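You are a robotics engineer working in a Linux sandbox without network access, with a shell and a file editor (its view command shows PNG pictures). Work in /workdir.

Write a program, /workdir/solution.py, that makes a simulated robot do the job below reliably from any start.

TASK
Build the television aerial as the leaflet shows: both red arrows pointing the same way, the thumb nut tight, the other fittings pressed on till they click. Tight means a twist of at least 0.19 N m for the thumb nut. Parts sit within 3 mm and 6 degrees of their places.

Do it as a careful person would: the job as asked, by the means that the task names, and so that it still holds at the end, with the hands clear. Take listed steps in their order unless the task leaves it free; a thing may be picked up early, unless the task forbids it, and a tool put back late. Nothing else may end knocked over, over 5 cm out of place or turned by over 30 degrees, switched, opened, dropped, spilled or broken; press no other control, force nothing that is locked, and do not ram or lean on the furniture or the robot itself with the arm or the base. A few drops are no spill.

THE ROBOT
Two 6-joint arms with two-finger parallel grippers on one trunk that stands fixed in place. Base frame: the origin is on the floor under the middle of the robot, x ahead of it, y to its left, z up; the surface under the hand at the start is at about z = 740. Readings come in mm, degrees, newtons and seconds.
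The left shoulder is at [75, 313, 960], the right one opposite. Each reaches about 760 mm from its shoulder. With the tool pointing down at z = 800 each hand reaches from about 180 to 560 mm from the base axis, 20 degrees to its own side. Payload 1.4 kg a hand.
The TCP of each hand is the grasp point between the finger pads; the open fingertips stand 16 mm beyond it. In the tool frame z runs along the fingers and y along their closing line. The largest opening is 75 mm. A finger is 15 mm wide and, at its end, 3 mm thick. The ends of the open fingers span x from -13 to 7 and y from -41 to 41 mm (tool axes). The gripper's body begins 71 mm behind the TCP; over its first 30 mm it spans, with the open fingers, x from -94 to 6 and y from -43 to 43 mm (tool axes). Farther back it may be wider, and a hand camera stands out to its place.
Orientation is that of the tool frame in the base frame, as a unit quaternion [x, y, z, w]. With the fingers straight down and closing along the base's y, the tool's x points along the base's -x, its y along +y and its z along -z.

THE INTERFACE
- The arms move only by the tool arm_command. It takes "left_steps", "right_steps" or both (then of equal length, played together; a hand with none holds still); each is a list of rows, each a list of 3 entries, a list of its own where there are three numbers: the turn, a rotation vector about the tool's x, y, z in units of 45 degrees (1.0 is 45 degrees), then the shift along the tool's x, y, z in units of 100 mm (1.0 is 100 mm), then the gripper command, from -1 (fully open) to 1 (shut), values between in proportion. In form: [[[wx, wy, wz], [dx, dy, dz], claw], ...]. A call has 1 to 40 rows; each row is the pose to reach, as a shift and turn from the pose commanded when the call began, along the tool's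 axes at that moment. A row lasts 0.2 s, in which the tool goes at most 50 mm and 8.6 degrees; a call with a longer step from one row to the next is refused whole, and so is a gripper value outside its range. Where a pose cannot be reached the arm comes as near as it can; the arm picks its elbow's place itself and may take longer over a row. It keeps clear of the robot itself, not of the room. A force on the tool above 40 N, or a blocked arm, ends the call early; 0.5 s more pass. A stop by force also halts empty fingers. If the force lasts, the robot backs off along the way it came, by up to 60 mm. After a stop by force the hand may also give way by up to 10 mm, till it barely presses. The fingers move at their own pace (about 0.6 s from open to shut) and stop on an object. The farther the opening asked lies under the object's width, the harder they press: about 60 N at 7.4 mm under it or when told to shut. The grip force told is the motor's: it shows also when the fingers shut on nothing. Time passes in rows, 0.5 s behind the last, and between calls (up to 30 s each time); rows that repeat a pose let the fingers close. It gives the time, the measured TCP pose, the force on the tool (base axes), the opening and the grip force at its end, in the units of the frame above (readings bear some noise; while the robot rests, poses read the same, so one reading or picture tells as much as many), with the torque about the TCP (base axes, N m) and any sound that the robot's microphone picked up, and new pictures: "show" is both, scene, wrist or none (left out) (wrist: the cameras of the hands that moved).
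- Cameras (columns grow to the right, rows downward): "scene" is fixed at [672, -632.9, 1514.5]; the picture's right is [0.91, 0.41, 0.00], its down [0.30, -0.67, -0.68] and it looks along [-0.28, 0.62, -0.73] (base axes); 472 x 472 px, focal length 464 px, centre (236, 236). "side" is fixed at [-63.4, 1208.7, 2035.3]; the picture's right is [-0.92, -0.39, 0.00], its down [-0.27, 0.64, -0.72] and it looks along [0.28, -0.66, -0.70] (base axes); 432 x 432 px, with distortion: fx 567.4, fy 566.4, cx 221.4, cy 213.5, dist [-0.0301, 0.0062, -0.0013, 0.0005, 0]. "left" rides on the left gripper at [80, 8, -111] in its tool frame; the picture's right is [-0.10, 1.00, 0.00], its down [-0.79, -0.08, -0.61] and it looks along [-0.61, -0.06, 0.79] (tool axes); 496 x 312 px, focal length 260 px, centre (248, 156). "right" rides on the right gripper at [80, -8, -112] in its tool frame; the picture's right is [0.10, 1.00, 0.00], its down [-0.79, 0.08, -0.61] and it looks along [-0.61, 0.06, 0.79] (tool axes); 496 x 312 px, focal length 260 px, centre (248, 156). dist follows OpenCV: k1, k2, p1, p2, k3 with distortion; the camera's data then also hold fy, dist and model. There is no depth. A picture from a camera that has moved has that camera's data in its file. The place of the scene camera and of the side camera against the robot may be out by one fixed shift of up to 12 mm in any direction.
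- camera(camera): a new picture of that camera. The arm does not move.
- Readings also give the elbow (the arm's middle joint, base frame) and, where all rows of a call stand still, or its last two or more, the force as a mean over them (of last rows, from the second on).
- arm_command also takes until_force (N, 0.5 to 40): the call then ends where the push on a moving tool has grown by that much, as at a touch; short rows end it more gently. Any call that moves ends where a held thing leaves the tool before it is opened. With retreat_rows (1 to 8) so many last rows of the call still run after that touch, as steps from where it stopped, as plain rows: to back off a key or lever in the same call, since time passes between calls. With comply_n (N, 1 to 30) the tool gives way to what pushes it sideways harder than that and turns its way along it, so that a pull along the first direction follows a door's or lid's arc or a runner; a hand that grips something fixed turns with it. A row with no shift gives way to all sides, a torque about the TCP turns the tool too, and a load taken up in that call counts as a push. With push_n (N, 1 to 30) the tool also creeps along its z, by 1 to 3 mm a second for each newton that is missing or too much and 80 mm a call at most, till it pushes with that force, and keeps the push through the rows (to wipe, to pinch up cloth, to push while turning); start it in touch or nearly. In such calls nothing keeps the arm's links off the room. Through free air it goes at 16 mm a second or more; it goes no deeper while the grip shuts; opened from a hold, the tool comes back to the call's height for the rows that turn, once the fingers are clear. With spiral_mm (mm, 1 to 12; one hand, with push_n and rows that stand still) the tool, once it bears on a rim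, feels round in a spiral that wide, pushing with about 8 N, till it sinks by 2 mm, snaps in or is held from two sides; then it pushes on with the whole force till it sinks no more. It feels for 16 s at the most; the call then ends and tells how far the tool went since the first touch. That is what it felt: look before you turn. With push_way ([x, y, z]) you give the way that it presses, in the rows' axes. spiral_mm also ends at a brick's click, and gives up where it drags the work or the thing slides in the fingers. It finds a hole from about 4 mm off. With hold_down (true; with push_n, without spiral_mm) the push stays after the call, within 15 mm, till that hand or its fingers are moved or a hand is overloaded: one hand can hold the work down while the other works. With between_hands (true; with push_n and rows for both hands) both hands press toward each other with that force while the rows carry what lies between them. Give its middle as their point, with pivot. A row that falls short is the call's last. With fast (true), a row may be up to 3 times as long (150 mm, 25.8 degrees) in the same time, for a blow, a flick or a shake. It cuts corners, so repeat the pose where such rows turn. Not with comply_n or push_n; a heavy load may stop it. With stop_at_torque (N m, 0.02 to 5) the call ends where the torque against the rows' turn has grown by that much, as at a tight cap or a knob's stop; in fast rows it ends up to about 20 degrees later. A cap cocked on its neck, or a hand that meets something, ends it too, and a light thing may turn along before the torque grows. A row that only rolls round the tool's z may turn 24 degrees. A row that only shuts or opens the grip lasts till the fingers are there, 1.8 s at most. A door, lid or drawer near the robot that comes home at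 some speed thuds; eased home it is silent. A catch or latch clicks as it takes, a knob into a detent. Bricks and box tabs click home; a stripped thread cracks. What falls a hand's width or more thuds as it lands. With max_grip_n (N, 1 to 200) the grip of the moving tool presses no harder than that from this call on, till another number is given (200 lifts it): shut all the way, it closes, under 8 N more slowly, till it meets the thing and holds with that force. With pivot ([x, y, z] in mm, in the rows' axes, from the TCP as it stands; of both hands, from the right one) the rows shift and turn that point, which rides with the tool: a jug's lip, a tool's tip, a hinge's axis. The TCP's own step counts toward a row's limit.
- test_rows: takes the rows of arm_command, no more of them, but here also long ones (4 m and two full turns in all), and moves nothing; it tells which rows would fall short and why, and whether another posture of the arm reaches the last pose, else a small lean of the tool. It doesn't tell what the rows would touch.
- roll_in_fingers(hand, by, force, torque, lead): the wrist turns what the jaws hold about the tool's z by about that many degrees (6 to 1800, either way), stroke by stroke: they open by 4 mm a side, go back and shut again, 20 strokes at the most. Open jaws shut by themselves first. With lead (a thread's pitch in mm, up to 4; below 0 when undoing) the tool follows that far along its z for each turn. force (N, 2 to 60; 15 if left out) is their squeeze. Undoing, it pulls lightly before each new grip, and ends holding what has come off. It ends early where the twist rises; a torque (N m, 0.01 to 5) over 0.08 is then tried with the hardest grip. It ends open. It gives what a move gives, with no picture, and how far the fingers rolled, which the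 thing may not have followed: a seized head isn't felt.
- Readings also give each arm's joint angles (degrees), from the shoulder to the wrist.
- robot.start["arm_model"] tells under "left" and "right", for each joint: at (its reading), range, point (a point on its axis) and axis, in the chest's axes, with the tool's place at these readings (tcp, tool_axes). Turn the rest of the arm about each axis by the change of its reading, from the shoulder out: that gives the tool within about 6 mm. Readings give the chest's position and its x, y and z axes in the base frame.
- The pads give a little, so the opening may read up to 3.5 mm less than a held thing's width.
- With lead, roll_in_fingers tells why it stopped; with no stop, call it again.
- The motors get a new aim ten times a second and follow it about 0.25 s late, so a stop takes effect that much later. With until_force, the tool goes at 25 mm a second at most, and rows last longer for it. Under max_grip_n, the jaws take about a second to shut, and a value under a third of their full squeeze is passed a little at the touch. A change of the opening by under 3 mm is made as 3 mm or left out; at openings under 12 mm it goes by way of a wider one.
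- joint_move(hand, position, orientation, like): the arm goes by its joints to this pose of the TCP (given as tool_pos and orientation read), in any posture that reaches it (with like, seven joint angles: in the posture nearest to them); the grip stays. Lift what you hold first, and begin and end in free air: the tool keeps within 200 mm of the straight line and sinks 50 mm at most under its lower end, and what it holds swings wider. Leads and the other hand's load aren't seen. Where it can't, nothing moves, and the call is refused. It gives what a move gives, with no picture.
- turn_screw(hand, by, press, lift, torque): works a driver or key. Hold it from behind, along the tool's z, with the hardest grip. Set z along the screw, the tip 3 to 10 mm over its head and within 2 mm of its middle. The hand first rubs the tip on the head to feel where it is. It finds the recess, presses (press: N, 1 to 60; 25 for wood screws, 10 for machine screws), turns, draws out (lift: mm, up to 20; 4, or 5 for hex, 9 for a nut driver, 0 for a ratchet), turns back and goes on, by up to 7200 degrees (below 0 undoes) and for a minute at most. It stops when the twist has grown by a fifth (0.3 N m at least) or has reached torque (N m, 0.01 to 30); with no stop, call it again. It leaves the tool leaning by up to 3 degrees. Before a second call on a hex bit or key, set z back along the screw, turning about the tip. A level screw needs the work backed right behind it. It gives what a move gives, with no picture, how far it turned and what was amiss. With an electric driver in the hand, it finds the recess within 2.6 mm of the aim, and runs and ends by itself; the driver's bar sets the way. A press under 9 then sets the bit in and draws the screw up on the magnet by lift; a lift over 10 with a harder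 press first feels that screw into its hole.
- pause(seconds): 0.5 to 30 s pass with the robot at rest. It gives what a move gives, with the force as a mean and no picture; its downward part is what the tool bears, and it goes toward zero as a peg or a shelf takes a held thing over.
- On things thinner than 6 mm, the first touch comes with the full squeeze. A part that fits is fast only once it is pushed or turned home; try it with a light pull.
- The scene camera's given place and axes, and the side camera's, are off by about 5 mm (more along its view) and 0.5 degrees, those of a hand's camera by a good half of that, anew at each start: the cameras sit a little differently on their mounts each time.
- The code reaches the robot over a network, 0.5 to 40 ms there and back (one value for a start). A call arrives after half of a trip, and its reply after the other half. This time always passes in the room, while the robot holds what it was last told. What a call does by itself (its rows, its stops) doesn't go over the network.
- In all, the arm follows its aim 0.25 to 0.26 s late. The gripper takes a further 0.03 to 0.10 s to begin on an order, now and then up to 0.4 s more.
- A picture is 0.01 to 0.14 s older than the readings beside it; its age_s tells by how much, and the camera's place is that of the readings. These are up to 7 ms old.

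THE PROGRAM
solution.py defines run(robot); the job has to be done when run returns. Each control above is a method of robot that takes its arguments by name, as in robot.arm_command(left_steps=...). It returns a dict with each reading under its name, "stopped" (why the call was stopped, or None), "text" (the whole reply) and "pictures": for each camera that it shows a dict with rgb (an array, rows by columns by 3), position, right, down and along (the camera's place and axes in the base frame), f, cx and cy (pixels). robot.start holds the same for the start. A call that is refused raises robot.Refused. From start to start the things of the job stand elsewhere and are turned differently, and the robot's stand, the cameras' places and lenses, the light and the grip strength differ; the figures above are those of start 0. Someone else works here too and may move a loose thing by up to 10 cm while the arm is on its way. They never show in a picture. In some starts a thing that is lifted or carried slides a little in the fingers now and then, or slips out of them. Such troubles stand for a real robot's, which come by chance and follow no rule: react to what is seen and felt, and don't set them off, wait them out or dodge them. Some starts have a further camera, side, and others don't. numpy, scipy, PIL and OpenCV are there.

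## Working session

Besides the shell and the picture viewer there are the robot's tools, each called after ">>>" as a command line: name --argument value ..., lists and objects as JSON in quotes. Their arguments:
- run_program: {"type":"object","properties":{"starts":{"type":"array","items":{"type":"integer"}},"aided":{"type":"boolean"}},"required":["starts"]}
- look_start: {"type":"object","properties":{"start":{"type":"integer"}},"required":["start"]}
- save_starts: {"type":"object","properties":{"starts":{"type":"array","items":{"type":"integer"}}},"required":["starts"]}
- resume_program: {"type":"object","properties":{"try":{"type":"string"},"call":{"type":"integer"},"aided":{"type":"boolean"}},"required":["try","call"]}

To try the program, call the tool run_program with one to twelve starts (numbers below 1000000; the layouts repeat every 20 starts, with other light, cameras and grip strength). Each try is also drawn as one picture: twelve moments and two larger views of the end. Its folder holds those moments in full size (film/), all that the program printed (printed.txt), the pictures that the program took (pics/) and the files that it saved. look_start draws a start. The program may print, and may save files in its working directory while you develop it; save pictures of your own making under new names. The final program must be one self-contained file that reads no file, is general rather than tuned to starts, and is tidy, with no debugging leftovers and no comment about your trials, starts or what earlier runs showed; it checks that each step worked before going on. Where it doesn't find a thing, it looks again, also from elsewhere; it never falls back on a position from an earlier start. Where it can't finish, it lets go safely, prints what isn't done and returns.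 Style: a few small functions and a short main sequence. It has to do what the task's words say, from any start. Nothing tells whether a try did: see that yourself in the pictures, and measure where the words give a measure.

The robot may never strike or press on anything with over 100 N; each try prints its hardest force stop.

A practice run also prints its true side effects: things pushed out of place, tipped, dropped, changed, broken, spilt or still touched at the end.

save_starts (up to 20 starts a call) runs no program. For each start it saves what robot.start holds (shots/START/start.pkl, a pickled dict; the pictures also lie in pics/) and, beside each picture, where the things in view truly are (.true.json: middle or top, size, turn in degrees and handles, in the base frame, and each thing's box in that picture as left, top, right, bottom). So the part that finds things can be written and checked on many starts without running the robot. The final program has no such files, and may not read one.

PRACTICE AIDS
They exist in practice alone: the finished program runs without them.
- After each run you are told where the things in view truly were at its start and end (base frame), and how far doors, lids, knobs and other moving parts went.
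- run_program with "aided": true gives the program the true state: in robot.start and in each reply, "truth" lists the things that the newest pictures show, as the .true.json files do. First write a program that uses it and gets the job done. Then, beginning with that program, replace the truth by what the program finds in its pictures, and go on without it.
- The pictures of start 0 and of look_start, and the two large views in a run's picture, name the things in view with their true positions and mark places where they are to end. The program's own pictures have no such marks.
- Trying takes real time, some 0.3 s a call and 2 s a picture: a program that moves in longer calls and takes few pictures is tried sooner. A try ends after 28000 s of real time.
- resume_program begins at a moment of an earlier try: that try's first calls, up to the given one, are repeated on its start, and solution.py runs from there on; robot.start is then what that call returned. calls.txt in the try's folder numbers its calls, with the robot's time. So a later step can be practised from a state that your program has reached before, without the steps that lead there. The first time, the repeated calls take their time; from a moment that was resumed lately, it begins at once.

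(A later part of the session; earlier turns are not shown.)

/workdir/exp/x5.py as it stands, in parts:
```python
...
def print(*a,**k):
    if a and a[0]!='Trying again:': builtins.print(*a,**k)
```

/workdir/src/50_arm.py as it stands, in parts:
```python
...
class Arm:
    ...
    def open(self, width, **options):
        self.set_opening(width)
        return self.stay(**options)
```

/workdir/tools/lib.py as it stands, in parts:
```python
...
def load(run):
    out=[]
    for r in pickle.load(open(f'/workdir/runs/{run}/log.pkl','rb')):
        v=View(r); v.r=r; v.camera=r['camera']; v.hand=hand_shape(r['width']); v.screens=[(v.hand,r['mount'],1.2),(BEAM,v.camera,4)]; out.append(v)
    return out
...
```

```bash
cd /workdir && cat src/90_main.py && cat exp/common.py | head -120
```

```text
def run(robot):
    world = World(robot)
    try:
        survey(world)
        for name in ORDER:
            persist(world, world.parts[name], move)
            if name == 'mast':
                persist(world, world.parts['foot'], bring_foot)
        print('The aerial is built.')
    except (Trouble, robot.Refused) as trouble:
        print('Stopped: %s. Not done: %s.' % (trouble, ', '.join(name for name in ORDER if not world.parts[name].fitted)))
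    stand_clear(world)

import pickle
NAMES={'aerial foot':'foot','aerial boom':'boom','aerial mast':'mast','dipole lid':'lid','gain knob':'knob','loop dipole':'dipole','reflector grid':'reflector','thick washer':'washer','thumb nut':'nut'}
def truths(reply):
    out={}
    for t in reply.get('truth') or []:
        n=NAMES.get(t['name'])
        if 'director' in t['name']: n={v:k for k,v in ROD_LENGTHS.items()}[int(round(t['size'][1]))]
        if n: out[n]=t
    return out
def truth_pose(n,t):
    M=shift(*t['centre'][:2],t['foot_top_z'][0])@turn(Z,t['yaw'])
    if n=='boom': M=M@shift(-3,0,0)
    return M
LOG=[]
def keep(view,tag,**k):
    a=view.arm
    LOG.append(dict(rgb=view.rgb,f=view.f,cx=view.centre[0]+.5,cy=view.centre[1]+.5,hand=a.hand,read=a.read.copy(),q=a.q.copy(),mount=a.mount.copy(),camera=view.camera.copy(),width=a.width,tag=tag,truth=truths(a.reply),t=a.reply['t'],**k))
def dump(): pickle.dump(LOG,open('log.pkl','wb'))
np.set_printoptions(precision=2,suppress=True,linewidth=170)
def aided_start(robot,views=6):
    w=World(robot); th=truths(robot.start)
    for a in w.arms:
        v=w.picture(a); print('mount',w.find_mount(v))
    for n,t in th.items(): w.put(w.parts[n],truth_pose(n,t),spread(.4,.4,.2,.05,.05,.4) if n=='foot' else spread(1.5,1.5,.3,.3,.3,1))
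    foot=w.parts['foot']
    for a in w.arms:
        travel(w,a,rest(a.hand))
    for a in w.arms:
        dirs=[]
        for k in range(views):
            v=look_at(w,a,foot.pose[:3,3]+[0,0,30],260 if k<2 else 200,dirs,room=35 if k<2 else 20)
            if k<3: w.find_mount(v)
            q=w.track(v,foot); keep(v,'foot',quality=q)
        print(a.hand,q,a.errors[1],a.origin)
        travel(w,a,rest(a.hand))
    return w,th
CALLS=[]
_call=Arm.call
def _logged(self,rows,show=None,**o):
    r=_call(self,rows,show,**o); h=self.hand
    CALLS.append(dict(hand=h,cmd=inverse(h,self.command),read=self.read.copy(),F=np.array(r[h+'_ft_force']),T=np.array(r[h+'_torque']),t=r['t'],n=len(rows),o=o,stopped=r['stopped'],way=self.way.copy(),width=self.width,joints=r.get(h+'_joint angles'),text=[l for l in r['text'].split('\n') if not l.startswith(('t:','left_','right_','chest','truth'))]))
    return r
Arm.call=_logged
def dump(): pickle.dump(LOG,open('log.pkl','wb')); pickle.dump(CALLS,open('calls.pkl','wb'))
import glob
def save(w,tag='',**more):
    t=max(a.reply['t'] for a in w.arms)
    ref=lambda v:('@arm',v.hand) if isinstance(v,Arm) else ('@part',v.name) if isinstance(v,Part) else v
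    S=dict(P=w.P,more=more,tag=tag,arms=[{k:ref(v) for k,v in vars(a).items() if k not in('robot','reply')} for a in w.arms],
           parts={n:{k:ref(v) for k,v in vars(p).items() if k not in('shape','ways','turns','middle')} for n,p in w.parts.items()},
           world={k:v for k,v in vars(w).items() if k not in('robot','arms','parts','P','views')})
    pickle.dump(S,open('state_%.1f.pkl'%t,'wb')); print('SAVED',tag,'%.1f'%t)
def restore(robot):
    fs=sorted(glob.glob('/workdir/runs/*/state_%.1f.pkl'%robot.start['t']))
    if not fs: return None
    S=pickle.load(open(fs[-1],'rb')); w=World(robot); w.P=S['P']; print('RESTORED',fs[-1],S['tag'])
    A={a.hand:a for a in w.arms}
    un=lambda v:(A if v[0]=='@arm' else w.parts)[v[1]] if isinstance(v,tuple) and len(v)==2 and isinstance(v[0],str) and v[0][:1]=='@' else v
    for a,d in zip(w.arms,S['arms']): vars(a).update({k:un(v) for k,v in d.items()})
    for n,d in S['parts'].items(): vars(w.parts[n]).update({k:un(v) for k,v in d.items()})
    vars(w).update(S['world']); w.more=S['more']
    return w
```

```bash
cd /workdir && cat exp/r1.py | head -120; ls tools; grep -n "nut" runs/046_start42/log.txt | head -40
```

```text
def run(robot):
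    try:
        w,tag=restore(robot); K=w.parts
        steps=[('survey',lambda:survey(w))]+[(n,lambda n=n:persist(w,K[n],move)) for n in ORDER]; steps.insert(2,('foot',lambda:persist(w,K['foot'],bring_foot)))
        names=[s[0] for s in steps]
        for n,f in steps[names.index(tag)+1 if tag else 0:names.index(LAST)+1]: f(); save(w,n)
        if 'after' in globals(): after(w)
        stand_clear(w)
    except Exception as e: globals()['T0']+=100; say(''.join(l for l in traceback.format_exc().splitlines(True) if '^^' not in l)); print(repr(e))
    finally: dump()
LAST='white'
armfit.py
b.py
base.py
cal.py
calls.py
clicks.py
cmd.py
crop.py
ed.py
ekf.py
fall.py
fb.py
fing.py
fq.py
fsum.py
kin.py
lib.py
models.py
mont.py
ortho.py
p.py
pr.py
q.py
refl.py
replay.py
rt.py
shape.py
show.py
st.py
stiff.py
stops.py
sum.py
sv.py
sv2.py
svm.py
svt.py
sw.py
tab.py
tab2.py
vis.py
vw.py
why.py
1:  31.6 survey foot(509 58 759 y-76 t0) fittings board(441 -217 751 y0 t1) rod board(440 432 746 y2 t1) boom(320 121 749 y-90 t0) dipole(481 -218 760 y0 t0) mast(386 -137 815 y90 t1) reflector(562 -218 797 y-179 t0) knob(426 -342 748 y0 t0) lid(396 -257 754 y180 t0) nut(370 -198 755 y0 t0) washer(339 -273 750 y0 t0) red(398 430 760 y2 t0) orange(524 435 760 y2 t0) yellow(356 429 760 y2 t0) green(475 448 758 y55 t69) blue(314 427 760 y2 t0) purple(440 432 760 y2 t0) white(571 388 755 y-160 t90)
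73: 320.2 examine True nut(371 -196 757 y-1 t1) T(369 -200 755 y-33 t0 z748) #51 q0.85 lead4.58 odds3.0 n2
74: 320.2 plan nut right final 26.3 [42.3, 42.3] [ 18.  20. 142. -10.  -6. -10.] [45. 45. 65. 44. 10. 22.] cpu0.1
75: 326.9   see #52 foot0.71 nut0.72
76: 328.3   see #53 foot0.68 nut0.69
78: 334.6   load #54 foot0.67 nut0.82 [ 0.26  0.16  0.06  0.16 -0.68 -0.01] 26.2
79: 339.1   load #55 foot0.94 mast0.71 boom0.76 nut0.82 [ 0.36  0.23  0.03  0.12 -0.64  0.01] 26.2 (array([0.8, 0.2, 0.1]),)
80: 340.9   load #56 foot0.92 mast0.85 boom0.76 nut0.82 [ 0.46  0.3  -0.02  0.12 -0.58  0.02] 26.2 (array([0.6, 0.4, 0.2]),)
84: 354.4   confirm True #57 foot0.96 mast0.91 boom0.81 nut0.70 [-0.29 -0.13  6.13  0.24  0.32 -0.  ]
85: 364.2   see #58 foot0.82 mast0.74 boom0.73 nut0.64
86: 365.7   see #59 foot0.88 mast0.76 boom0.69 nut0.63
88: 380.9   see #60 foot0.89 mast0.74 boom0.74 nut0.59
90: 394.0   see #61 foot0.87 mast0.76 boom0.70 nut0.60
92: 407.2   see #62 foot0.88 mast0.75 boom0.67 nut0.60
94: 420.2   see #63 foot0.88 mast0.75 boom0.78 nut0.58
96: 433.4   see #64 foot0.88 mast0.71 boom0.75 nut0.61
98: 446.6   see #65 foot0.88 mast0.73 boom0.78 nut0.59
100: 460.0   see #66 foot0.88 mast0.74 boom0.72 nut0.59
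102: 473.0   see #67 foot0.88 mast0.77 boom0.77 nut0.62
104: 486.2   see #68 foot0.88 mast0.72 boom0.76 nut0.58
108: 500.9   see #69 foot0.89 mast0.74 boom0.78 nut0.59
120: 521.8   see #70 foot0.89 mast0.76 boom0.78 nut0.61
132: 542.9   see #71 foot0.88 mast0.75 boom0.68 nut0.60
144: 564.1   see #72 foot0.90 mast0.71 boom0.67 nut0.63
156: 585.2   see #73 foot0.90 mast0.74 boom0.77 nut0.63
176: 620.0   confirm True #75 foot0.97 boom0.82 nut0.68 [ 0.2  -0.11 -0.59 -0.02  0.08  0.  ]
177: 620.0 SAVED nut call 301
```

```bash
cd /workdir && sed -n 95,180p runs/046_start42/log.txt; ls runs/047_start62 runs/04*_start45
```

```text
 426.8   twist 328 192 1.5 [ 0.01 -0.38  0.03] [-2.3  0.   0.6] T(450 61 886 y-64 t0 z879)
 433.4   see #64 foot0.88 mast0.71 boom0.75 nut0.61
 439.8   twist 328 192 0.9 [0.13 0.01 0.07] [-1.5  0.5  0.8] T(450 61 885 y152 t0 z878)
 446.6   see #65 foot0.88 mast0.73 boom0.78 nut0.59
 453.4   twist 328 192 0.5 [ 0.12 -0.08  0.03] [ 0.6 -0.4  0.3] T(450 61 885 y8 t0 z878)
 460.0   see #66 foot0.88 mast0.74 boom0.72 nut0.59
 466.4   twist 328 192 -0.0 [ 0.13 -0.06 -0.02] [-0.5 -0.9  0.3] T(450 61 884 y-134 t0 z877)
 473.0   see #67 foot0.88 mast0.77 boom0.77 nut0.62
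 479.6   twist 328 192 -0.3 [0.16 0.03 0.03] [ 0.2 -0.5  2.5] T(450 61 884 y80 t0 z877)
 486.2   see #68 foot0.88 mast0.72 boom0.76 nut0.58
 492.2   twist 328 210 -0.5 [ 0.08 -0.21  0.05] [-0.7 -0.1  2.3] T(450 61 884 y-47 t0 z877)
 493.3   twist 203 196 -0.5 [ 0.   -0.32  0.04] [-0.7 -0.1  2. ] T(450 61 884 y-61 t0 z877)
 494.2   twist 192 192 -0.6 [-0.06 -0.42  0.01] [-2.  -0.3  1.5] T(450 61 884 y-65 t0 z877)
 500.9   see #69 foot0.89 mast0.74 boom0.78 nut0.59
 504.0   twist 329 322 -0.7 [0.11 0.12 0.04] [1.5 0.4 0.1] T(450 61 884 y-79 t0 z876)
 505.1   twist 315 308 -0.7 [0.4  0.18 0.06] [ 2.2 -1.3  0.1] T(450 61 883 y-93 t0 z876)
 506.3   twist 301 294 -0.8 [ 0.3  -0.01  0.04] [-0.4 -0.4 -0.4] T(450 61 883 y-107 t0 z876)
 507.4   twist 287 280 -0.8 [0.19 0.04 0.05] [-1.7  0.1 -0.5] T(450 61 883 y-121 t0 z876)
 508.6   twist 273 266 -0.8 [ 0.36 -0.1   0.06] [-2.2  0.3 -0.2] T(450 61 883 y-135 t0 z876)
 509.7   twist 259 252 -0.9 [ 0.23 -0.42  0.03] [-0.9 -0.9  0.1] T(450 61 883 y-149 t0 z876)
 510.8   twist 245 238 -0.9 [ 0.18 -0.42  0.09] [-3.   0.  -0.6] T(450 61 883 y-163 t0 z876)
 512.0   twist 231 224 -1.0 [ 0.03 -0.37  0.04] [-2.5  1.4  0.2] T(450 61 883 y-177 t0 z876)
 513.1   twist 217 210 -1.0 [-0.02 -0.55  0.02] [-3.4  1.1  0.4] T(450 61 883 y169 t0 z876)
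 514.2   twist 203 196 -1.0 [ 0.05 -0.18  0.02] [-0.7 -0.1  1.3] T(450 61 883 y155 t0 z876)
 515.2   twist 192 192 -1.1 [ 0.02 -0.28  0.01] [ 4.  -3.4  0.3] T(450 61 883 y151 t0 z876)
 521.8   see #70 foot0.89 mast0.76 boom0.78 nut0.61
 524.9   twist 329 322 -1.0 [0.08 0.01 0.04] [-2.6  0.7  0.7] T(450 61 883 y137 t0 z876)
 526.1   twist 315 308 -1.0 [0.26 0.1  0.01] [ 0.2 -1.4 -0.2] T(450 61 883 y123 t0 z876)
 527.2   twist 301 294 -1.1 [0.29 0.12 0.03] [-0.7 -1.8  0.6] T(450 61 883 y109 t0 z876)
 528.4   twist 287 280 -1.1 [ 0.08 -0.12  0.03] [-2.7  1.1  0.5] T(450 61 883 y95 t0 z876)
 529.5   twist 273 266 -1.2 [ 0.44 -0.11  0.02] [-0.7 -0.4  0. ] T(450 61 883 y81 t0 z876)
 530.6   twist 259 252 -1.2 [ 0.42 -0.3   0.02] [-1.3  0.1  0.7] T(450 61 883 y67 t0 z876)
 531.8   twist 245 238 -1.2 [ 0.31 -0.34  0.02] [-1.  -0.3 -0.3] T(450 61 883 y53 t0 z876)
 532.9   twist 231 224 -1.3 [ 0.24 -0.4   0.01] [-2.4  0.   0.2] T(450 61 883 y39 t0 z876)
 534.0   twist 217 210 -1.3 [ 0.15 -0.5   0.04] [-0.6 -0.9  0.3] T(450 61 883 y26 t0 z876)
 535.2   twist 203 196 -1.4 [ 0.08 -0.54  0.06] [-1.4 -0.5 -0.5] T(450 61 883 y12 t0 z876)
 536.1   twist 192 192 -1.4 [ 0.12 -0.38  0.05] [-3.6  1.2 -0.3] T(450 61 883 y7 t0 z876)
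 542.9   see #71 foot0.88 mast0.75 boom0.68 nut0.60
 546.1   twist 329 322 -1.4 [0.06 0.11 0.04] [-4.3  2.1 -0.1] T(450 61 883 y-5 t0 z876)
 547.2   twist 315 308 -1.5 [-0.02 -0.09  0.  ] [-5.   2.3  0.6] T(450 61 883 y-19 t0 z876)
 548.4   twist 301 294 -1.5 [0.18 0.03 0.02] [1.2 0.4 0.7] T(450 61 883 y-33 t0 z876)
 549.5   twist 287 280 -1.5 [ 0.27  0.09 -0.02] [-1.  -0.1 -1. ] T(450 61 883 y-47 t0 z876)
 550.6   twist 273 266 -1.6 [ 0.32 -0.02  0.03] [ 0.  -0.3 -0.5] T(450 61 883 y-61 t0 z876)
 551.8   twist 259 252 -1.6 [ 0.34 -0.26 -0.02] [-0.4 -1.5  0.4] T(450 61 883 y-75 t0 z875)
 552.9   twist 245 238 -1.7 [ 0.3  -0.35  0.06] [-3.3  0.3 -0.2] T(450 61 882 y-89 t0 z875)
 554.1   twist 231 224 -1.7 [ 0.06 -0.29  0.02] [-1.6  0.5 -0.4] T(450 61 882 y-103 t0 z875)
 555.2   twist 217 210 -1.7 [ 0.15 -0.35  0.01] [-2.4 -0.1  0.2] T(450 61 882 y-117 t0 z875)
 556.3   twist 203 196 -1.8 [-0.03 -0.56  0.04] [ 1.9 -1.9 -0.6] T(450 61 883 y-131 t0 z875)
 557.3   twist 192 192 -1.8 [ 0.02 -0.61  0.  ] [ 0.4 -1.1 -0.4] T(450 61 882 y-135 t0 z875)
 564.1   see #72 foot0.90 mast0.71 boom0.67 nut0.63
 567.3   twist 329 322 -1.9 [0.23 0.17 0.01] [-0.5  0.  -0.8] T(450 61 882 y-149 t0 z875)
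 568.5   twist 315 308 -1.9 [0.43 0.06 0.02] [-3.8  0.5  0.7] T(450 61 882 y-163 t0 z875)
 569.7   twist 301 294 -1.9 [ 0.5  -0.09  0.08] [-3.3  0.7 -0.8] T(450 61 882 y-177 t0 z875)
 570.8   twist 287 280 -2.0 [ 0.43 -0.19  0.05] [ 0.  -0.1  0.7] T(450 61 882 y169 t0 z875)
 571.9   twist 273 266 -2.0 [ 0.31 -0.23  0.03] [-0.5 -0.8 -0.1] T(450 61 882 y155 t0 z875)
 573.1   twist 259 252 -2.1 [ 0.25 -0.37  0.  ] [-2.1  0.5 -0.3] T(450 61 882 y140 t0 z875)
 574.2   twist 245 238 -2.1 [ 0.17 -0.5   0.04] [-2.5 -0.2 -0.5] T(450 61 882 y126 t0 z875)
 575.4   twist 231 224 -2.1 [ 0.08 -0.05  0.04] [ 1.  -0.9  1.1] T(450 61 882 y112 t0 z875)
 576.5   twist 217 210 -2.2 [ 0.09 -0.03  0.06] [0.2 0.1 1.7] T(450 61 882 y98 t0 z875)
 577.6   twist 203 196 -2.2 [ 0.14 -0.06  0.07] [ 0.7 -1.3  1.8] T(450 61 882 y84 t0 z875)
 578.6   twist 192 192 -2.2 [0.17 0.07 0.09] [ 1.2 -1.4  0.4] T(450 61 882 y80 t0 z875)
 585.2   see #73 foot0.90 mast0.74 boom0.77 nut0.63
 588.5   twist 329 322 -1.8 [0.22 0.17 0.06] [ 0.7 -1.2  1.5] T(450 61 882 y67 t0 z875)
 589.6   twist 315 308 -1.9 [0.27 0.12 0.08] [-2.   0.3 -0.9] T(450 61 882 y53 t0 z875)
 590.8   twist 301 294 -1.9 [ 0.18 -0.06  0.09] [-2.4  0.8  1.3] T(450 61 882 y39 t0 z875)
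 591.9   twist 287 280 -1.9 [ 0.31 -0.18  0.12] [ 0.  -1.1  1. ] T(450 61 882 y24 t0 z875)
 593.0   twist 273 266 -2.0 [ 0.2  -0.02  0.11] [-1.  -0.7  1.3] T(450 61 882 y11 t0 z875)
 594.2   twist 259 252 -2.0 [ 0.46 -0.29  0.15] [ 1.3 -3.1  2. ] T(450 61 882 y-3 t0 z875)
 595.1   twist 248 248 -2.0 [ 0.31 -0.11  0.21] [ 1.  -2.   0.8] T(450 61 882 y-7 t0 z875)
 596.0   twist 244 244 -2.0 [ 0.25 -0.48  0.14] [-3.3  0.1  0.8] T(450 61 882 y-11 t0 z875)
 597.0   twist 240 240 -2.0 [ 0.27 -0.41  0.2 ] [-1.5 -0.9  1.7] T(450 61 882 y-15 t0 z875)
 597.9   twist 236 236 -2.1 [ 0.21 -0.4   0.19] [-2.  -1.3  1.4] T(450 61 882 y-19 t0 z875)
 598.8   twist 232 232 -2.1 [ 0.23 -0.33  0.18] [-2.8  1.1  0.1] T(450 61 882 y-23 t0 z875)
 599.8   twist 228 228 -2.1 [ 0.24 -0.33  0.29] [ 2.4 -3.5  2.5] T(450 61 882 y-26 t0 z875)
 600.7   twist 224 224 -2.1 [ 0.21 -0.49  0.27] [-0.4 -1.7  1.3] T(450 61 882 y-30 t0 z875)
 601.6   twist 220 220 -2.1 [ 0.17 -0.5   0.28] [-1.8 -0.6  1.1] T(450 61 882 y-34 t0 z875)
 602.6   twist 216 216 -2.1 [ 0.17 -0.48  0.29] [-2.  -1.2  0.5] T(450 61 882 y-38 t0 z875)
 603.5   twist 212 212 -2.1 [ 0.12 -0.52  0.27] [ 0.4 -1.5  1.4] T(450 61 882 y-42 t0 z875)
 604.5   twist 208 208 -2.1 [ 0.2  -0.4   0.29] [-1.  -0.9  1.6] T(450 61 882 y-46 t0 z875)
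 605.4   twist 204 204 -2.1 [ 0.14 -0.51  0.31] [-2.6 -0.8 -0.1] T(450 61 882 y-50 t0 z875)
 606.3   twist 200 200 -2.2 [ 0.13 -0.09  0.36] [ 0.6 -2.   2.1] T(450 61 882 y-53 t0 z875)
 620.0   confirm True #75 foot0.97 boom0.82 nut0.68 [ 0.2  -0.11 -0.59 -0.02  0.08  0.  ]
 620.0 SAVED nut call 301
 624.0 examine True dipole(482 -217 760 y180 t0) T(479 -221 760 y-1 t0 z748) #76 q0.73 lead1.55 odds0.0 n1
 624.0 plan dipole right final 35.6 [51.6, 51.6] [ 13.  47.  89.  42. -10. -76.] [36. 35. 78. 64.  8. 64.] cpu0.0
 628.0   see #77 foot0.67 dipo0.70
runs/046_start45:
calls.txt
film
film.png
log.pkl
log.txt
pics
printed.txt
solution.py
state_1081.3.pkl
state_1125.8.pkl
state_1202.4.pkl
state_144.1.pkl
state_188.2.pkl
state_255.3.pkl
state_294.3.pkl
state_30.7.pkl
state_575.2.pkl
state_617.9.pkl
state_663.1.pkl
state_700.8.pkl
state_809.7.pkl
state_862.4.pkl
state_925.4.pkl
state_99.9.pkl
state_997.2.pkl
tape.pkl

runs/047_start62:
calls.txt
film
film.png
log.pkl
log.txt
pics
printed.txt
solution.py
state_1131.5.pkl
state_127.1.pkl
state_1407.8.pkl
state_1748.9.pkl
state_1833.2.pkl
state_1927.9.pkl
state_2130.8.pkl
state_225.9.pkl
state_2261.5.pkl
state_2481.7.pkl
state_2600.5.pkl
state_29.6.pkl
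state_319.6.pkl
state_436.3.pkl
state_499.9.pkl
state_892.9.pkl
tape.pkl
```

```bash
cd /workdir && ls src && wc -l src/* && grep -n "boom" src/*.py | head -40; sed -n 1,75p runs/046_start42/log.txt | cut -c1-220
```

```text
10_geometry.py
20_shapes.py
30_parts.py
40_view.py
50_arm.py
60_world.py
70_moves.py
75_find.py
77_search.py
80_plan.py
82_hands.py
84_foot.py
86_nut.py
89_job.py
90_main.py
   156 src/10_geometry.py
   123 src/20_shapes.py
   223 src/30_parts.py
   185 src/40_view.py
   187 src/50_arm.py
   242 src/60_world.py
   155 src/70_moves.py
   199 src/75_find.py
   131 src/77_search.py
   196 src/80_plan.py
   279 src/82_hands.py
   162 src/84_foot.py
   103 src/86_nut.py
   100 src/89_job.py
    14 src/90_main.py
  2455 total
src/30_parts.py:7:ORDER = ('mast', 'knob', 'boom', 'washer', 'nut', 'dipole', 'reflector', 'lid', *ROD_LENGTHS)
src/30_parts.py:20:def boom_shape():
src/30_parts.py:143:        boom=shallow(2.7, across, 22, range(-20, 41, 10)) + shallow(2.7, 180, 22, range(-20, 41, 10))
src/30_parts.py:184:        self.base, self.seat, self.depth, self.catch = None, None, 0, name not in ('boom', 'washer', 'nut')
src/30_parts.py:208:        Part('boom', boom_shape(), 1, [GREY, PAINT['red']], (SIDEWAYS, inv(SIDEWAYS), OVER), arrow=(23.7, 0, 12.1), tip=42),
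src/30_parts.py:219:    places = [('mast', 'foot', (0, 0, 8.3), 20), ('knob', 'foot', (-62, -15, 28.5), 10.5), ('boom', 'mast', (0, 0, 109.5), 11),
src/30_parts.py:220:              ('washer', 'boom', (0, 0, 12), 11.3), ('nut', 'boom', (0, 0, 16.6), 7.4), ('lid', 'dipole', (0, 0, 20.2), 3.4)]
src/30_parts.py:221:    for name, base, seat, depth in places + [(name, 'boom', (x, 0, 12), 6.4) for name, x in STUDS.items()]:
src/60_world.py:38:        """After a touch the foot may have slid and turned, and the boom may have swung in its play."""
src/60_world.py:40:        if self.parts['boom'].fitted:
src/60_world.py:41:            self.loosen(self.parts['boom'], spread(.2, .2, .05, .2, .2, .6 if self.parts['nut'].fitted else 1.5))
src/77_search.py:75:            area = (extent(world, [fittings, rods], 30) if part.name == 'boom' else
src/77_search.py:80:    for name in ('reflector', 'mast', 'dipole', 'boom'):
src/80_plan.py:81:    rests = part.rests[:1] if world.where(part)[2, 2] > .9 and not anyhow or part.name == 'boom' else part.rests
src/82_hands.py:148:    """Carries the held part to over its seat. The boom would hide the mast, so it comes from the side."""
src/82_hands.py:149:    arm, over = part.holder, part.depth + 3 + 14 * (part.name == 'boom')
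src/82_hands.py:150:    aside = -22 * SIDE[arm.hand] * np.sign((seat @ inv(part.pose))[1, 1]) * (part.name == 'boom')
src/84_foot.py:149:    """Moves the foot near, and turns it so that each end of the boom comes to the arm that has its parts."""
src/84_foot.py:150:    boom = world.parts['boom']
src/84_foot.py:152:    floor = Floor(world, np.r_[boxes, apply(boom.pose, [cuboid((-40, -24, 0), (40, 24, 9))])], (45, 0))
  31.6 survey foot(509 58 759 y-76 t0) fittings board(441 -217 751 y0 t1) rod board(440 432 746 y2 t1) boom(320 121 749 y-90 t0) dipole(481 -218 760 y0 t0) mast(386 -137 815 y90 t1) reflector(562 -218 797 y-179 t0) knob(
  31.6 SAVED survey call 15
  64.3 examine True mast(387 -136 815 y90 t1) T(385 -140 815 y-91 t0 z748) #14 q0.67 lead9.00 odds0.0 n1
  64.3 plan mast left final 15.6 [31.6, 31.6] [-49.  52.  60.  44.  19.  37.] [-24.  46.  72.  43.  23.  48.] cpu0.1
  73.6   see #15 mast0.79
  75.1   see #16 mast0.76
  78.8   hold 15.1 [-0.2  0.4  1.2] [ 1.21 -0.   -0.64 -0.   -0.22 -0.  ]
  81.4   load #17 mast0.72 [ 0.92 -0.41  0.28 -0.21 -0.45 -0.36] 15.1
  84.5   load #18 foot0.89 mast0.70 [-0.02 -0.38  0.45 -0.2   0.05 -0.32] 15.1 (array([ 0.5, -0.1,  0.2]),)
  86.3   load #19 foot0.86 mast0.71 [-0.28 -0.38  0.56 -0.2   0.25 -0.32] 15.1 (array([0.3, 0.3, 0.2]),)
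  90.5   above [ 0.94  0.   -3.27  0.17 -0.09  0.1 ] [-0.1  -0.24 -0.29  0.35 -0.04  0.01]
 102.3    ! left None ['heard: snap'] False [-0.5  1.2 14.4] 15.1
 103.6   pressed True [-0.5  -0.34  0.42 -0.38 -0.17 -0.72]
 103.6   entered [-0.5  -0.34  0.42 -0.38 -0.17 -0.72] [-2.6  1.5 -1.5]
 106.5   confirm True #20 foot0.85 mast0.85 [ 0.01  0.14  0.56 -0.09 -0.11 -0.11]
 106.5 SITS mast(510 58 815 y-76 t0) T(509 52 815 y-76 t0 z748) [ 0.01  0.14  0.56 -0.09 -0.11 -0.11]
 106.5 SAVED mast call 40
 106.5 place [509.45  58.25 -75.58] [440.  70.  66.] cpu21
 130.5   see #21 foot0.89 mast0.83
 131.9   see #22 foot0.89 mast0.81
 154.1   see #23 foot0.87 mast0.82
 154.1 slid left [509.45  58.25 -75.58] [440.  70.  66.] slant20 foot(461 73 759 y69 t0) T(461 68 759 y68 t0 z740)
 161.9   see #24 foot0.90 mast0.81
 163.3   see #25 foot0.91 mast0.77
 176.5   see #26 foot0.77 mast0.84
 176.5 slid left [461.18  73.31  69.02] [440.  70.  66.] slant10 foot(450 66 759 y66 t0) T(450 61 759 y66 t0 z740)
 176.5 SAVED foot call 63
 185.3 examine True knob(428 -342 748 y1 t0) T(423 -345 748 y-151 t0 z740) #27 q0.82 lead2.13 odds1.5 n1
 185.3 plan knob right final 23.2 [39.2, 39.2] [-13.  39. 107.  35.  -0.  76.] [34. 58. 63. 60. -0. 88.] cpu0.2
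 189.7   see #28 knob0.86
 191.2   see #29 knob0.86
 195.0   hold 22.2 [-0.7  0.9  0.6] [-0.    0.64 -0.16  0.11  0.    0.  ]
 197.7   load #30 knob0.78 [ 0.02  0.6  -0.23  0.3   0.44 -0.  ] 22.2
 202.3   load #31 foot0.80 knob0.86 [-0.02  0.65 -0.17  0.63  0.43 -0.02] 22.2 (array([ 1.7, -0.5,  0.2]),)
 204.0   load #32 foot0.90 knob0.79 [-0.    0.72 -0.03  0.87  0.26 -0.05] 22.2 (array([ 1.8, -0. , -0.4]),)
 205.5   above [ 0.06 -0.09  0.    0.03  0.2   0.2 ] [ 0.02 -0.31  0.59 -0.47  0.03  0.22]
 214.9    ! right None ['heard: snap'] False [-0.3 -0.3 14.2] 22.2
 216.2   pressed True [-0.25  0.03 -0.1  -0.03  0.3   0.  ]
 216.2   entered [-0.25  0.03 -0.1  -0.03  0.3   0.  ] [-1.6 -1.9 -0.4]
 219.1   confirm True #33 foot0.91 knob0.88 [-0.06 -0.05  0.54  0.08  0.05 -0.  ]
 219.1 SITS knob(439 3 777 y66 t1) T(438 -2 776 y-114 t0 z768) [-0.06 -0.05  0.54  0.08  0.05 -0.  ]
 219.1 SAVED knob call 84
 234.0 examine True boom(320 120 749 y-90 t0) T(321 117 749 y-91 t0 z740) #35 q0.78 lead1.49 odds0.0 n2
 234.0 plan boom left final 22 [38, 38] [-40.  34. 116.  30.   0.  50.] [-25.  45.  68.  68.   0. -91.] cpu0.1
 239.5   see #36 foot0.71 boom0.69
 241.1   see #37 foot0.60 boom0.72
 244.8   hold 21.4 [-0.2  0.6  1.8] [ 0.22  0.   -0.79  0.   -0.05 -0.  ]
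 247.5   load #38 foot0.63 boom0.61 [-0.58  0.05  0.42  0.47 -0.32  0.02] 21.4
 255.3   load #39 foot0.86 mast0.67 boom0.67 [-0.82  0.06  0.68  0.22 -0.23  0.07] 21.4 (array([1.3, 0.4, 0.1]),)
 257.6   load #40 foot0.80 boom0.64 [-0.81  0.02  0.62  0.09 -0.65  0.12] 21.4 (array([ 2.2,  0.4, -0.5]),)
 258.9   above [ 0.42  0.    0.65 -0.3  -0.19 -0.12] [ 0.03  0.36 -0.44  0.37  0.2  -0.09]
 260.3   load #41 foot0.80 boom0.63 [-0.79  0.05  0.59  0.21 -0.74  0.1 ] 21.4 (array([ 1.9,  0.9, -0.2]),)
 261.6   above [-0.04  0.41 -0.78  0.47 -0.02  0.14] [ 0.02 -0.46  0.63 -0.64  0.02  0.15]
 269.7   pressed False [ 0.21 -0.03  0.65 -0.13  0.12 -0.08]
 269.7   entered [ 0.21 -0.03  0.65 -0.13  0.12 -0.08] [1.2 0.  0.1]
 272.6   confirm True #42 foot0.68 mast0.50 boom0.78 [ 0.1   0.05  0.41  0.35 -0.55 -0.02]
 272.6 SITS boom(452 69 867 y66 t1) T(451 64 868 y65 t0 z858) [ 0.1   0.05  0.41  0.35 -0.55 -0.02]
 272.6 SAVED boom call 106
 279.2 examine True washer(340 -273 750 y0 t0) T(336 -275 750 y162 t0 z748) #43 q0.87 lead9.00 odds0.0 n1
 279.2 plan washer right final 25 [41, 41] [  3.  15. 147.  -4. -10. -24.] [44. 50. 56. 50.  3.  8.] cpu0.4
 282.6   see #44 foot0.72 wash0.89
 284.1   see #45 foot0.71 wash0.86
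 287.8   hold 24.1 [-2.3 -0.7  4.1] [-0.58 -0.34 -2.31  0.03 -0.05  0.  ]
 290.7   load #46 foot0.72 wash0.81 [ 0.12  0.07  0.31  0.26 -0.23  0.02] 24.1
 295.8   load #47 foot0.87 mast0.79 boom0.76 wash0.49 [-0.17 -0.01  0.52 -0.34  0.54  0.05] 24.1 (array([1.3, 0.9, 0.6]),)
 297.6   load #48 foot0.89 mast0.88 boom0.77 wash0.46 [-0.3  -0.05  0.59 -0.45  0.58  0.1 ] 24.1 (array([0.7, 0.7, 0.4]),)
 298.9   above [ 0.25  0.12 -0.27 -0.1  -0.21 -0.05] [-0.08  0.07 -0.22  0.25 -0.25 -0.03]
 307.1   pressed False [-0.53  0.91  0.09  0.03 -0.07  0.  ]
 307.1   entered [-0.53  0.91  0.09  0.03 -0.07  0.  ] [-0.3 -1.8  0.3]
 310.0   confirm True #49 foot0.88 mast0.83 boom0.84 wash0.78 [-0.02  0.07 -0.73 -0.05 -0.15 -0.  ]
 310.0 SITS washer(451 65 872 y66 t2) T(449 61 873 y168 t0 z870) [-0.02  0.07 -0.73 -0.05 -0.15 -0.  ]
 310.0 SAVED washer call 125
 320.2 examine True nut(371 -196 757 y-1 t1) T(369 -200 755 y-33 t0 z748) #51 q0.85 lead4.58 odds3.0 n2
 320.2 plan nut right final 26.3 [42.3, 42.3] [ 18.  20. 142. -10.  -6. -10.] [45. 45. 65. 44. 10. 22.] cpu0.1
 326.9   see #52 foot0.71 nut0.72
```

```bash
cd /workdir && cat tools/replay.py | head -40; python - <<'E'
import pickle
T=pickle.load(open('runs/046_start42/tape.pkl','rb'))
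print(type(T),len(T)); x=T[200]; print(type(x), x.keys() if isinstance(x,dict) else [type(a) for a in x])
E
```

```text
"""replay.py RUNDIR [time-of-state] : runs solution.py against the recorded replies"""
import sys,pickle,cv2,glob,numpy as np
def rdir(r): return sorted(glob.glob('/workdir/runs/*_start%s'%r if '_' not in r else '/workdir/runs/'+r))[-1]
class End(BaseException): pass
class Replay:
    class Refused(Exception): pass
    def __init__(s,run,t=None):
        s.tape=pickle.load(open(rdir(run)+'/tape.pkl','rb')); s.k=0
        if t: s.k=[k for k,e in enumerate(s.tape) if abs(e[2].get('t',-1)-t)<.051][-1]
        s.start=s.get()
    def get(s):
        r=dict(s.tape[s.k][2]); s.k+=1; r['pictures']={n:{**p,'rgb':cv2.imdecode(p['rgb'],1)} for n,p in r['pictures'].items()}; return r
    def __getattr__(s,name):
        def f(**k):
            if s.k>=len(s.tape) or s.tape[s.k][0]!=name or {x for x in k if 'steps' in x}!={x for x in s.tape[s.k][1] if 'steps' in x}: raise End(name)
            return s.get()
        return f
if __name__=='__main__':
    G={'LOUD':True}; exec(compile(open('/workdir/solution.py').read(),'/workdir/solution.py','exec'),G)
    try: G['run'](Replay(sys.argv[1],float(sys.argv[2]) if sys.argv[2:] else None))
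    except End as e: print('END of tape',e)
<class 'list'> 667
<class 'tuple'> [<class 'str'>, <class 'dict'>, <class 'dict'>]
```

```bash
cd /workdir && cat > tools/boomturn.py <<'E'
import pickle,sys,glob,numpy as np
for d in sorted(sum((glob.glob('/workdir/runs/%s/tape.pkl'%p) for p in sys.argv[1:]),[])):
    T=pickle.load(open(d,'rb')); print(d); last=None
    for name,k,r in T:
        th={t['name']:t for t in r.get('truth') or []}
        if 'aerial boom' in th and th['aerial boom']['centre'][2]>860 and 'aerial foot' in th:
            b,f=th['aerial boom'],th['aerial foot']
            s=(round(b['centre'][2],1),round((b['yaw']-f['yaw']+180)%360-180,1),th.get('thick washer',{}).get('centre',[0,0,0])[2],th.get('thumb nut',{}).get('centre',[0,0,0])[2],f['yaw'])
            if s!=last: print('  ',r['t'],s, b['foot_top_z'])
            last=s
E
python tools/boomturn.py 046_start42 046_start45 047_start62 | head -120; python - <<'E'
import pickle
T=pickle.load(open('/workdir/runs/046_start42/tape.pkl','rb'))
for n,k,r in T[299:302]:
    if r.get('truth'):
        for t in r['truth']:
            if t['name'] in('thumb nut','aerial boom','thick washer'): print(t)
E
```

```text
/workdir/runs/046_start42/tape.pkl
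   255.3 (915.0, -1.0, 750.0, 755.0, 66.0) [905.0, 925.0]
   257.6 (897.0, 0.0, 750.0, 755.0, 66.0) [887.0, 907.0]
   258.9 (896.0, -1.0, 750.0, 755.0, 66.0) [886.0, 906.0]
   260.3 (881.0, -1.0, 750.0, 755.0, 66.0) [871.0, 892.0]
   261.6 (880.0, -1.0, 750.0, 755.0, 66.0) [869.0, 892.0]
   264.4 (872.0, -1.0, 750.0, 755.0, 66.0) [860.0, 884.0]
   265.7 (868.0, -1.0, 750.0, 755.0, 66.0) [856.0, 879.0]
   289.3 (868.0, -1.0, 759.0, 755.0, 66.0) [858.0, 877.0]
   290.7 (868.0, -1.0, 782.0, 755.0, 66.0) [858.0, 877.0]
   295.8 (868.0, -1.0, 906.0, 755.0, 66.0) [858.0, 877.0]
   297.6 (868.0, -1.0, 886.0, 755.0, 66.0) [858.0, 877.0]
   298.9 (868.0, -1.0, 887.0, 755.0, 66.0) [858.0, 877.0]
   301.7 (868.0, -1.0, 879.0, 755.0, 66.0) [858.0, 877.0]
   303.0 (868.0, -1.0, 873.0, 755.0, 66.0) [858.0, 877.0]
   333.4 (868.0, -1.0, 873.0, 764.0, 66.0) [858.0, 877.0]
   334.6 (868.0, -1.0, 873.0, 782.0, 66.0) [858.0, 877.0]
   339.1 (868.0, -1.0, 873.0, 913.0, 66.0) [858.0, 877.0]
   340.9 (868.0, -1.0, 873.0, 892.0, 66.0) [858.0, 877.0]
   342.3 (868.0, -1.0, 873.0, 890.0, 66.0) [858.0, 877.0]
   344.6 (868.0, -1.0, 873.0, 888.0, 66.0) [858.0, 877.0]
   374.1 (868.0, -1.0, 873.0, 887.0, 66.0) [858.0, 877.0]
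   400.4 (868.0, -1.0, 873.0, 886.0, 66.0) [858.0, 877.0]
   439.8 (868.0, -1.0, 873.0, 885.0, 66.0) [858.0, 877.0]
   466.4 (868.0, -1.0, 873.0, 884.0, 66.0) [858.0, 877.0]
   505.1 (868.0, -1.0, 873.0, 883.0, 66.0) [858.0, 877.0]
   552.9 (868.0, -1.0, 873.0, 882.0, 66.0) [858.0, 877.0]
   556.3 (868.0, -1.0, 873.0, 883.0, 66.0) [858.0, 877.0]
   557.3 (868.0, -1.0, 873.0, 882.0, 66.0) [858.0, 877.0]
   577.6 (868.0, -1.0, 872.0, 882.0, 66.0) [858.0, 877.0]
   580.8 (868.0, -1.0, 873.0, 882.0, 66.0) [858.0, 877.0]
   587.3 (868.0, -1.0, 872.0, 882.0, 66.0) [858.0, 877.0]
   589.6 (867.0, -1.0, 872.0, 882.0, 66.0) [858.0, 877.0]
   590.8 (867.0, -2.0, 872.0, 882.0, 66.0) [858.0, 877.0]
   596.0 (867.0, -3.0, 872.0, 882.0, 66.0) [858.0, 877.0]
   600.7 (867.0, -4.0, 872.0, 882.0, 66.0) [858.0, 877.0]
   604.5 (867.0, -5.0, 872.0, 882.0, 66.0) [858.0, 877.0]
   675.9 (867.0, -4.0, 872.0, 882.0, 66.0) [858.0, 877.0]
   755.7 (867.0, -3.0, 872.0, 882.0, 66.0) [858.0, 877.0]
   1292.9 (867.0, -4.0, 872.0, 882.0, 66.0) [858.0, 877.0]
   1383.0 (867.0, -3.0, 872.0, 882.0, 66.0) [858.0, 877.0]
/workdir/runs/046_start45/tape.pkl
   220.0 (916.0, 0.0, 750.0, 755.0, 66.0) [904.0, 928.0]
   222.1 (898.0, 1.0, 750.0, 755.0, 66.0) [886.0, 909.0]
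   223.6 (897.0, 0.0, 750.0, 755.0, 66.0) [888.0, 907.0]
   224.8 (887.0, 0.0, 750.0, 755.0, 66.0) [877.0, 896.0]
   226.3 (883.0, 0.0, 750.0, 755.0, 66.0) [873.0, 893.0]
   227.2 (882.0, 1.0, 750.0, 755.0, 66.0) [871.0, 893.0]
   228.2 (883.0, 0.0, 750.0, 755.0, 66.0) [873.0, 894.0]
   231.0 (879.0, 0.0, 750.0, 755.0, 66.0) [869.0, 890.0]
   235.0 (879.0, 1.0, 750.0, 755.0, 66.0) [869.0, 890.0]
   236.4 (884.0, 1.0, 750.0, 755.0, 66.0) [874.0, 895.0]
   238.3 (880.0, 0.0, 750.0, 755.0, 66.0) [858.0, 902.0]
   239.3 (879.0, 0.0, 750.0, 755.0, 66.0) [857.0, 901.0]
   240.2 (881.0, 0.0, 750.0, 755.0, 66.0) [858.0, 904.0]
   246.8 (869.0, 1.0, 750.0, 755.0, 66.0) [855.0, 883.0]
   248.4 (868.0, 0.0, 750.0, 755.0, 66.0) [855.0, 881.0]
   249.7 (868.0, 1.0, 750.0, 755.0, 66.0) [856.0, 880.0]
   271.6 (868.0, 1.0, 751.0, 755.0, 66.0) [858.0, 877.0]
   273.1 (868.0, 1.0, 759.0, 755.0, 66.0) [858.0, 877.0]
   274.5 (868.0, 1.0, 781.0, 755.0, 66.0) [858.0, 877.0]
   280.3 (868.0, 1.0, 905.0, 755.0, 66.0) [858.0, 877.0]
   281.9 (868.0, 1.0, 889.0, 755.0, 66.0) [858.0, 877.0]
   283.2 (868.0, 1.0, 891.0, 755.0, 66.0) [858.0, 877.0]
   286.0 (868.0, 1.0, 880.0, 755.0, 66.0) [858.0, 877.0]
   287.3 (868.0, 1.0, 874.0, 755.0, 66.0) [858.0, 877.0]
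   288.7 (868.0, 1.0, 873.0, 755.0, 66.0) [858.0, 877.0]
   313.4 (868.0, 1.0, 873.0, 765.0, 66.0) [858.0, 877.0]
   314.5 (868.0, 1.0, 873.0, 784.0, 66.0) [858.0, 877.0]
   322.2 (868.0, 1.0, 873.0, 914.0, 66.0) [858.0, 877.0]
   324.0 (868.0, 1.0, 873.0, 898.0, 66.0) [858.0, 877.0]
   325.3 (868.0, 1.0, 873.0, 896.0, 66.0) [858.0, 877.0]
   326.9 (868.0, 1.0, 873.0, 891.0, 66.0) [858.0, 877.0]
   328.1 (868.0, 1.0, 873.0, 889.0, 66.0) [858.0, 877.0]
   330.4 (868.0, 0.0, 873.0, 888.0, 67.0) [858.0, 877.0]
   360.0 (868.0, 0.0, 873.0, 887.0, 67.0) [858.0, 877.0]
   388.6 (868.0, 0.0, 873.0, 886.0, 67.0) [858.0, 877.0]
   416.9 (868.0, 0.0, 873.0, 885.0, 67.0) [858.0, 877.0]
   445.1 (868.0, 0.0, 873.0, 884.0, 67.0) [858.0, 877.0]
   473.6 (868.0, 1.0, 873.0, 884.0, 66.0) [858.0, 877.0]
   487.3 (868.0, 1.0, 873.0, 883.0, 66.0) [858.0, 877.0]
   526.5 (868.0, 1.0, 873.0, 882.0, 66.0) [858.0, 877.0]
   658.8 (868.0, 1.0, 873.0, 883.0, 66.0) [857.0, 879.0]
   660.2 (868.0, 0.0, 873.0, 882.0, 67.0) [858.0, 877.0]
/workdir/runs/047_start62/tape.pkl
   416.3 (916.0, 0.0, 750.0, 755.0, 76.0) [905.0, 926.0]
   418.5 (897.0, 0.0, 750.0, 755.0, 76.0) [887.0, 907.0]
   420.1 (894.0, 0.0, 750.0, 755.0, 76.0) [884.0, 905.0]
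   421.0 (895.0, 0.0, 750.0, 755.0, 76.0) [884.0, 905.0]
   421.9 (894.0, 0.0, 750.0, 755.0, 76.0) [884.0, 904.0]
   424.0 (882.0, 1.0, 750.0, 755.0, 76.0) [872.0, 892.0]
   425.4 (882.0, 0.0, 750.0, 755.0, 76.0) [872.0, 892.0]
   428.1 (874.0, 0.0, 750.0, 755.0, 76.0) [864.0, 884.0]
   429.5 (868.0, 0.0, 750.0, 755.0, 76.0) [858.0, 878.0]
   453.3 (868.0, 0.0, 751.0, 755.0, 76.0) [858.0, 877.0]
   454.9 (868.0, 0.0, 759.0, 755.0, 76.0) [858.0, 877.0]
   456.2 (868.0, 0.0, 781.0, 755.0, 76.0) [858.0, 877.0]
   457.9 (868.0, 0.0, 864.0, 755.0, 76.0) [858.0, 877.0]
   458.9 (868.0, 0.0, 750.0, 755.0, 76.0) [858.0, 877.0]
   479.2 (868.0, 0.0, 759.0, 755.0, 76.0) [858.0, 877.0]
   480.5 (868.0, 0.0, 781.0, 755.0, 76.0) [858.0, 877.0]
   485.2 (868.0, 0.0, 905.0, 755.0, 76.0) [858.0, 877.0]
   487.2 (868.0, 0.0, 888.0, 755.0, 76.0) [858.0, 877.0]
   488.8 (868.0, 0.0, 885.0, 755.0, 76.0) [858.0, 877.0]
   491.5 (868.0, 0.0, 877.0, 755.0, 76.0) [858.0, 877.0]
   492.8 (868.0, 0.0, 873.0, 755.0, 76.0) [858.0, 877.0]
   496.8 (868.0, 0.0, 874.0, 755.0, 76.0) [858.0, 877.0]
   497.7 (868.0, 0.0, 873.0, 755.0, 76.0) [858.0, 877.0]
   541.6 (868.0, 0.0, 873.0, 763.0, 76.0) [858.0, 877.0]
   542.7 (868.0, 0.0, 873.0, 780.0, 76.0) [858.0, 877.0]
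   544.6 (868.0, 0.0, 873.0, 866.0, 76.0) [858.0, 877.0]
   545.5 (868.0, 0.0, 873.0, 755.0, 76.0) [858.0, 877.0]
   572.4 (868.0, 0.0, 873.0, 762.0, 76.0) [858.0, 877.0]
   573.5 (868.0, 0.0, 873.0, 779.0, 76.0) [858.0, 877.0]
   581.1 (868.0, 0.0, 873.0, 767.0, 76.0) [858.0, 877.0]
   582.8 (868.0, 0.0, 873.0, 749.0, 76.0) [858.0, 877.0]
   584.4 (868.0, 0.0, 873.0, 747.0, 76.0) [858.0, 877.0]
   621.8 (868.0, 0.0, 873.0, 754.0, 76.0) [858.0, 877.0]
   622.9 (868.0, 0.0, 873.0, 772.0, 76.0) [858.0, 877.0]
   629.2 (868.0, 0.0, 873.0, 913.0, 76.0) [858.0, 877.0]
{'name': 'aerial boom', 'centre': [451.0, 64.0, 867.0], 'size': [390.0, 22.0, 19.0], 'yaw': 61.0, 'tilt': 0, 'foot_top_z': [858.0, 877.0]}
{'name': 'thick washer', 'centre': [450.0, 61.0, 872.0], 'size': [25.0, 25.0, 5.0], 'yaw': 160.0, 'tilt': 0, 'foot_top_z': [870.0, 875.0]}
{'name': 'thumb nut', 'centre': [450.0, 61.0, 882.0], 'size': [27.0, 27.0, 14.0], 'yaw': -54.0, 'tilt': 0, 'foot_top_z': [875.0, 889.0]}
{'name': 'aerial boom', 'centre': [451.0, 64.0, 867.0], 'size': [390.0, 22.0, 19.0], 'yaw': 61.0, 'tilt': 0, 'foot_top_z': [858.0, 877.0]}
{'name': 'thick washer', 'centre': [450.0, 61.0, 872.0], 'size': [25.0, 25.0, 5.0], 'yaw': 160.0, 'tilt': 0, 'foot_top_z': [870.0, 875.0]}
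{'name': 'thumb nut', 'centre': [450.0, 61.0, 882.0], 'size': [27.0, 27.0, 14.0], 'yaw': -54.0, 'tilt': 0, 'foot_top_z': [875.0, 889.0]}
{'name': 'aerial boom', 'centre': [451.0, 64.0, 867.0], 'size': [390.0, 22.0, 19.0], 'yaw': 61.0, 'tilt': 0, 'foot_top_z': [858.0, 877.0]}
{'name': 'thick washer', 'centre': [450.0, 61.0, 872.0], 'size': [25.0, 25.0, 5.0], 'yaw': 160.0, 'tilt': 0, 'foot_top_z': [870.0, 875.0]}
{'name': 'thumb nut', 'centre': [450.0, 61.0, 882.0], 'size': [27.0, 27.0, 14.0], 'yaw': -54.0, 'tilt': 0, 'foot_top_z': [875.0, 889.0]}
```

```bash
cd /workdir && cat > tools/nutdepth.py <<'E'
import pickle,sys,glob,numpy as np
for d in sorted(sum((glob.glob('/workdir/runs/%s/tape.pkl'%p) for p in sys.argv[1:]),[])):
    try: T=pickle.load(open(d,'rb'))
    except Exception as e: continue
    S=[]
    for name,k,r in T:
        th={t['name']:t for t in r.get('truth') or []}
        if 'thumb nut' in th and 'aerial boom' in th and 'aerial foot' in th:
            n,b,f=th['thumb nut'],th['aerial boom'],th['aerial foot']
            if 880<n['centre'][2]<888.5 and np.hypot(n['centre'][0]-f['centre'][0],n['centre'][1]-f['centre'][1])<4:
                S.append((r['t'],n['centre'][2],n['yaw']-f['yaw'],b['centre'][2],(b['yaw']-f['yaw']+180)%360-180,max(r['left_torque'][2],r['right_torque'][2])))
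    if len(S)<30: continue
    S=np.array(S); dy=(np.diff(S[:,2])+330)%360-330; a=np.r_[0,np.cumsum(dy)]
    end=a[-1]; out=[]
    for z in (886.5,885.5,884.5,883.5,882.5):
        lo=a[S[:,1]>z]; hi=a[S[:,1]<z]
        if len(lo) and len(hi): out.append('%.1f:%4.0f..%4.0f'%(z,lo.min()-end,hi.max()-end))
    print(d.split('/')[-2],'tot %5.0f'%end,' '.join(out),'endyaw %4.0f'%(S[-1,2]%360),'boom',S[0,4],S[-1,3],S[-1,4],'Tmax %.2f'%S[:,5].max())
E
python tools/nutdepth.py '0[3-5]*'
```

```text
036_start20 tot -1258 886.5: 905.. 768 885.5: 495.. 360 884.5:  40..  60 endyaw  117 boom 0.0 868.0 3.0 Tmax 0.07
036_start22 tot -2265 886.5:1734..1756 885.5:1482..1330 884.5:1031..1048 883.5: 574.. 574 882.5: 422.. 269 endyaw  205 boom 0.0 867.0 -3.0 Tmax 0.60Traceback (most recent call last):
  File "/workdir/tools/nutdepth.py", line 11, in <module>
    S.append((r['t'],n['centre'][2],n['yaw']-f['yaw'],b['centre'][2],(b['yaw']-f['yaw']+180)%360-180,max(r['left_torque'][2],r['right_torque'][2])))
              ~^^^^^
KeyError: 't'
```

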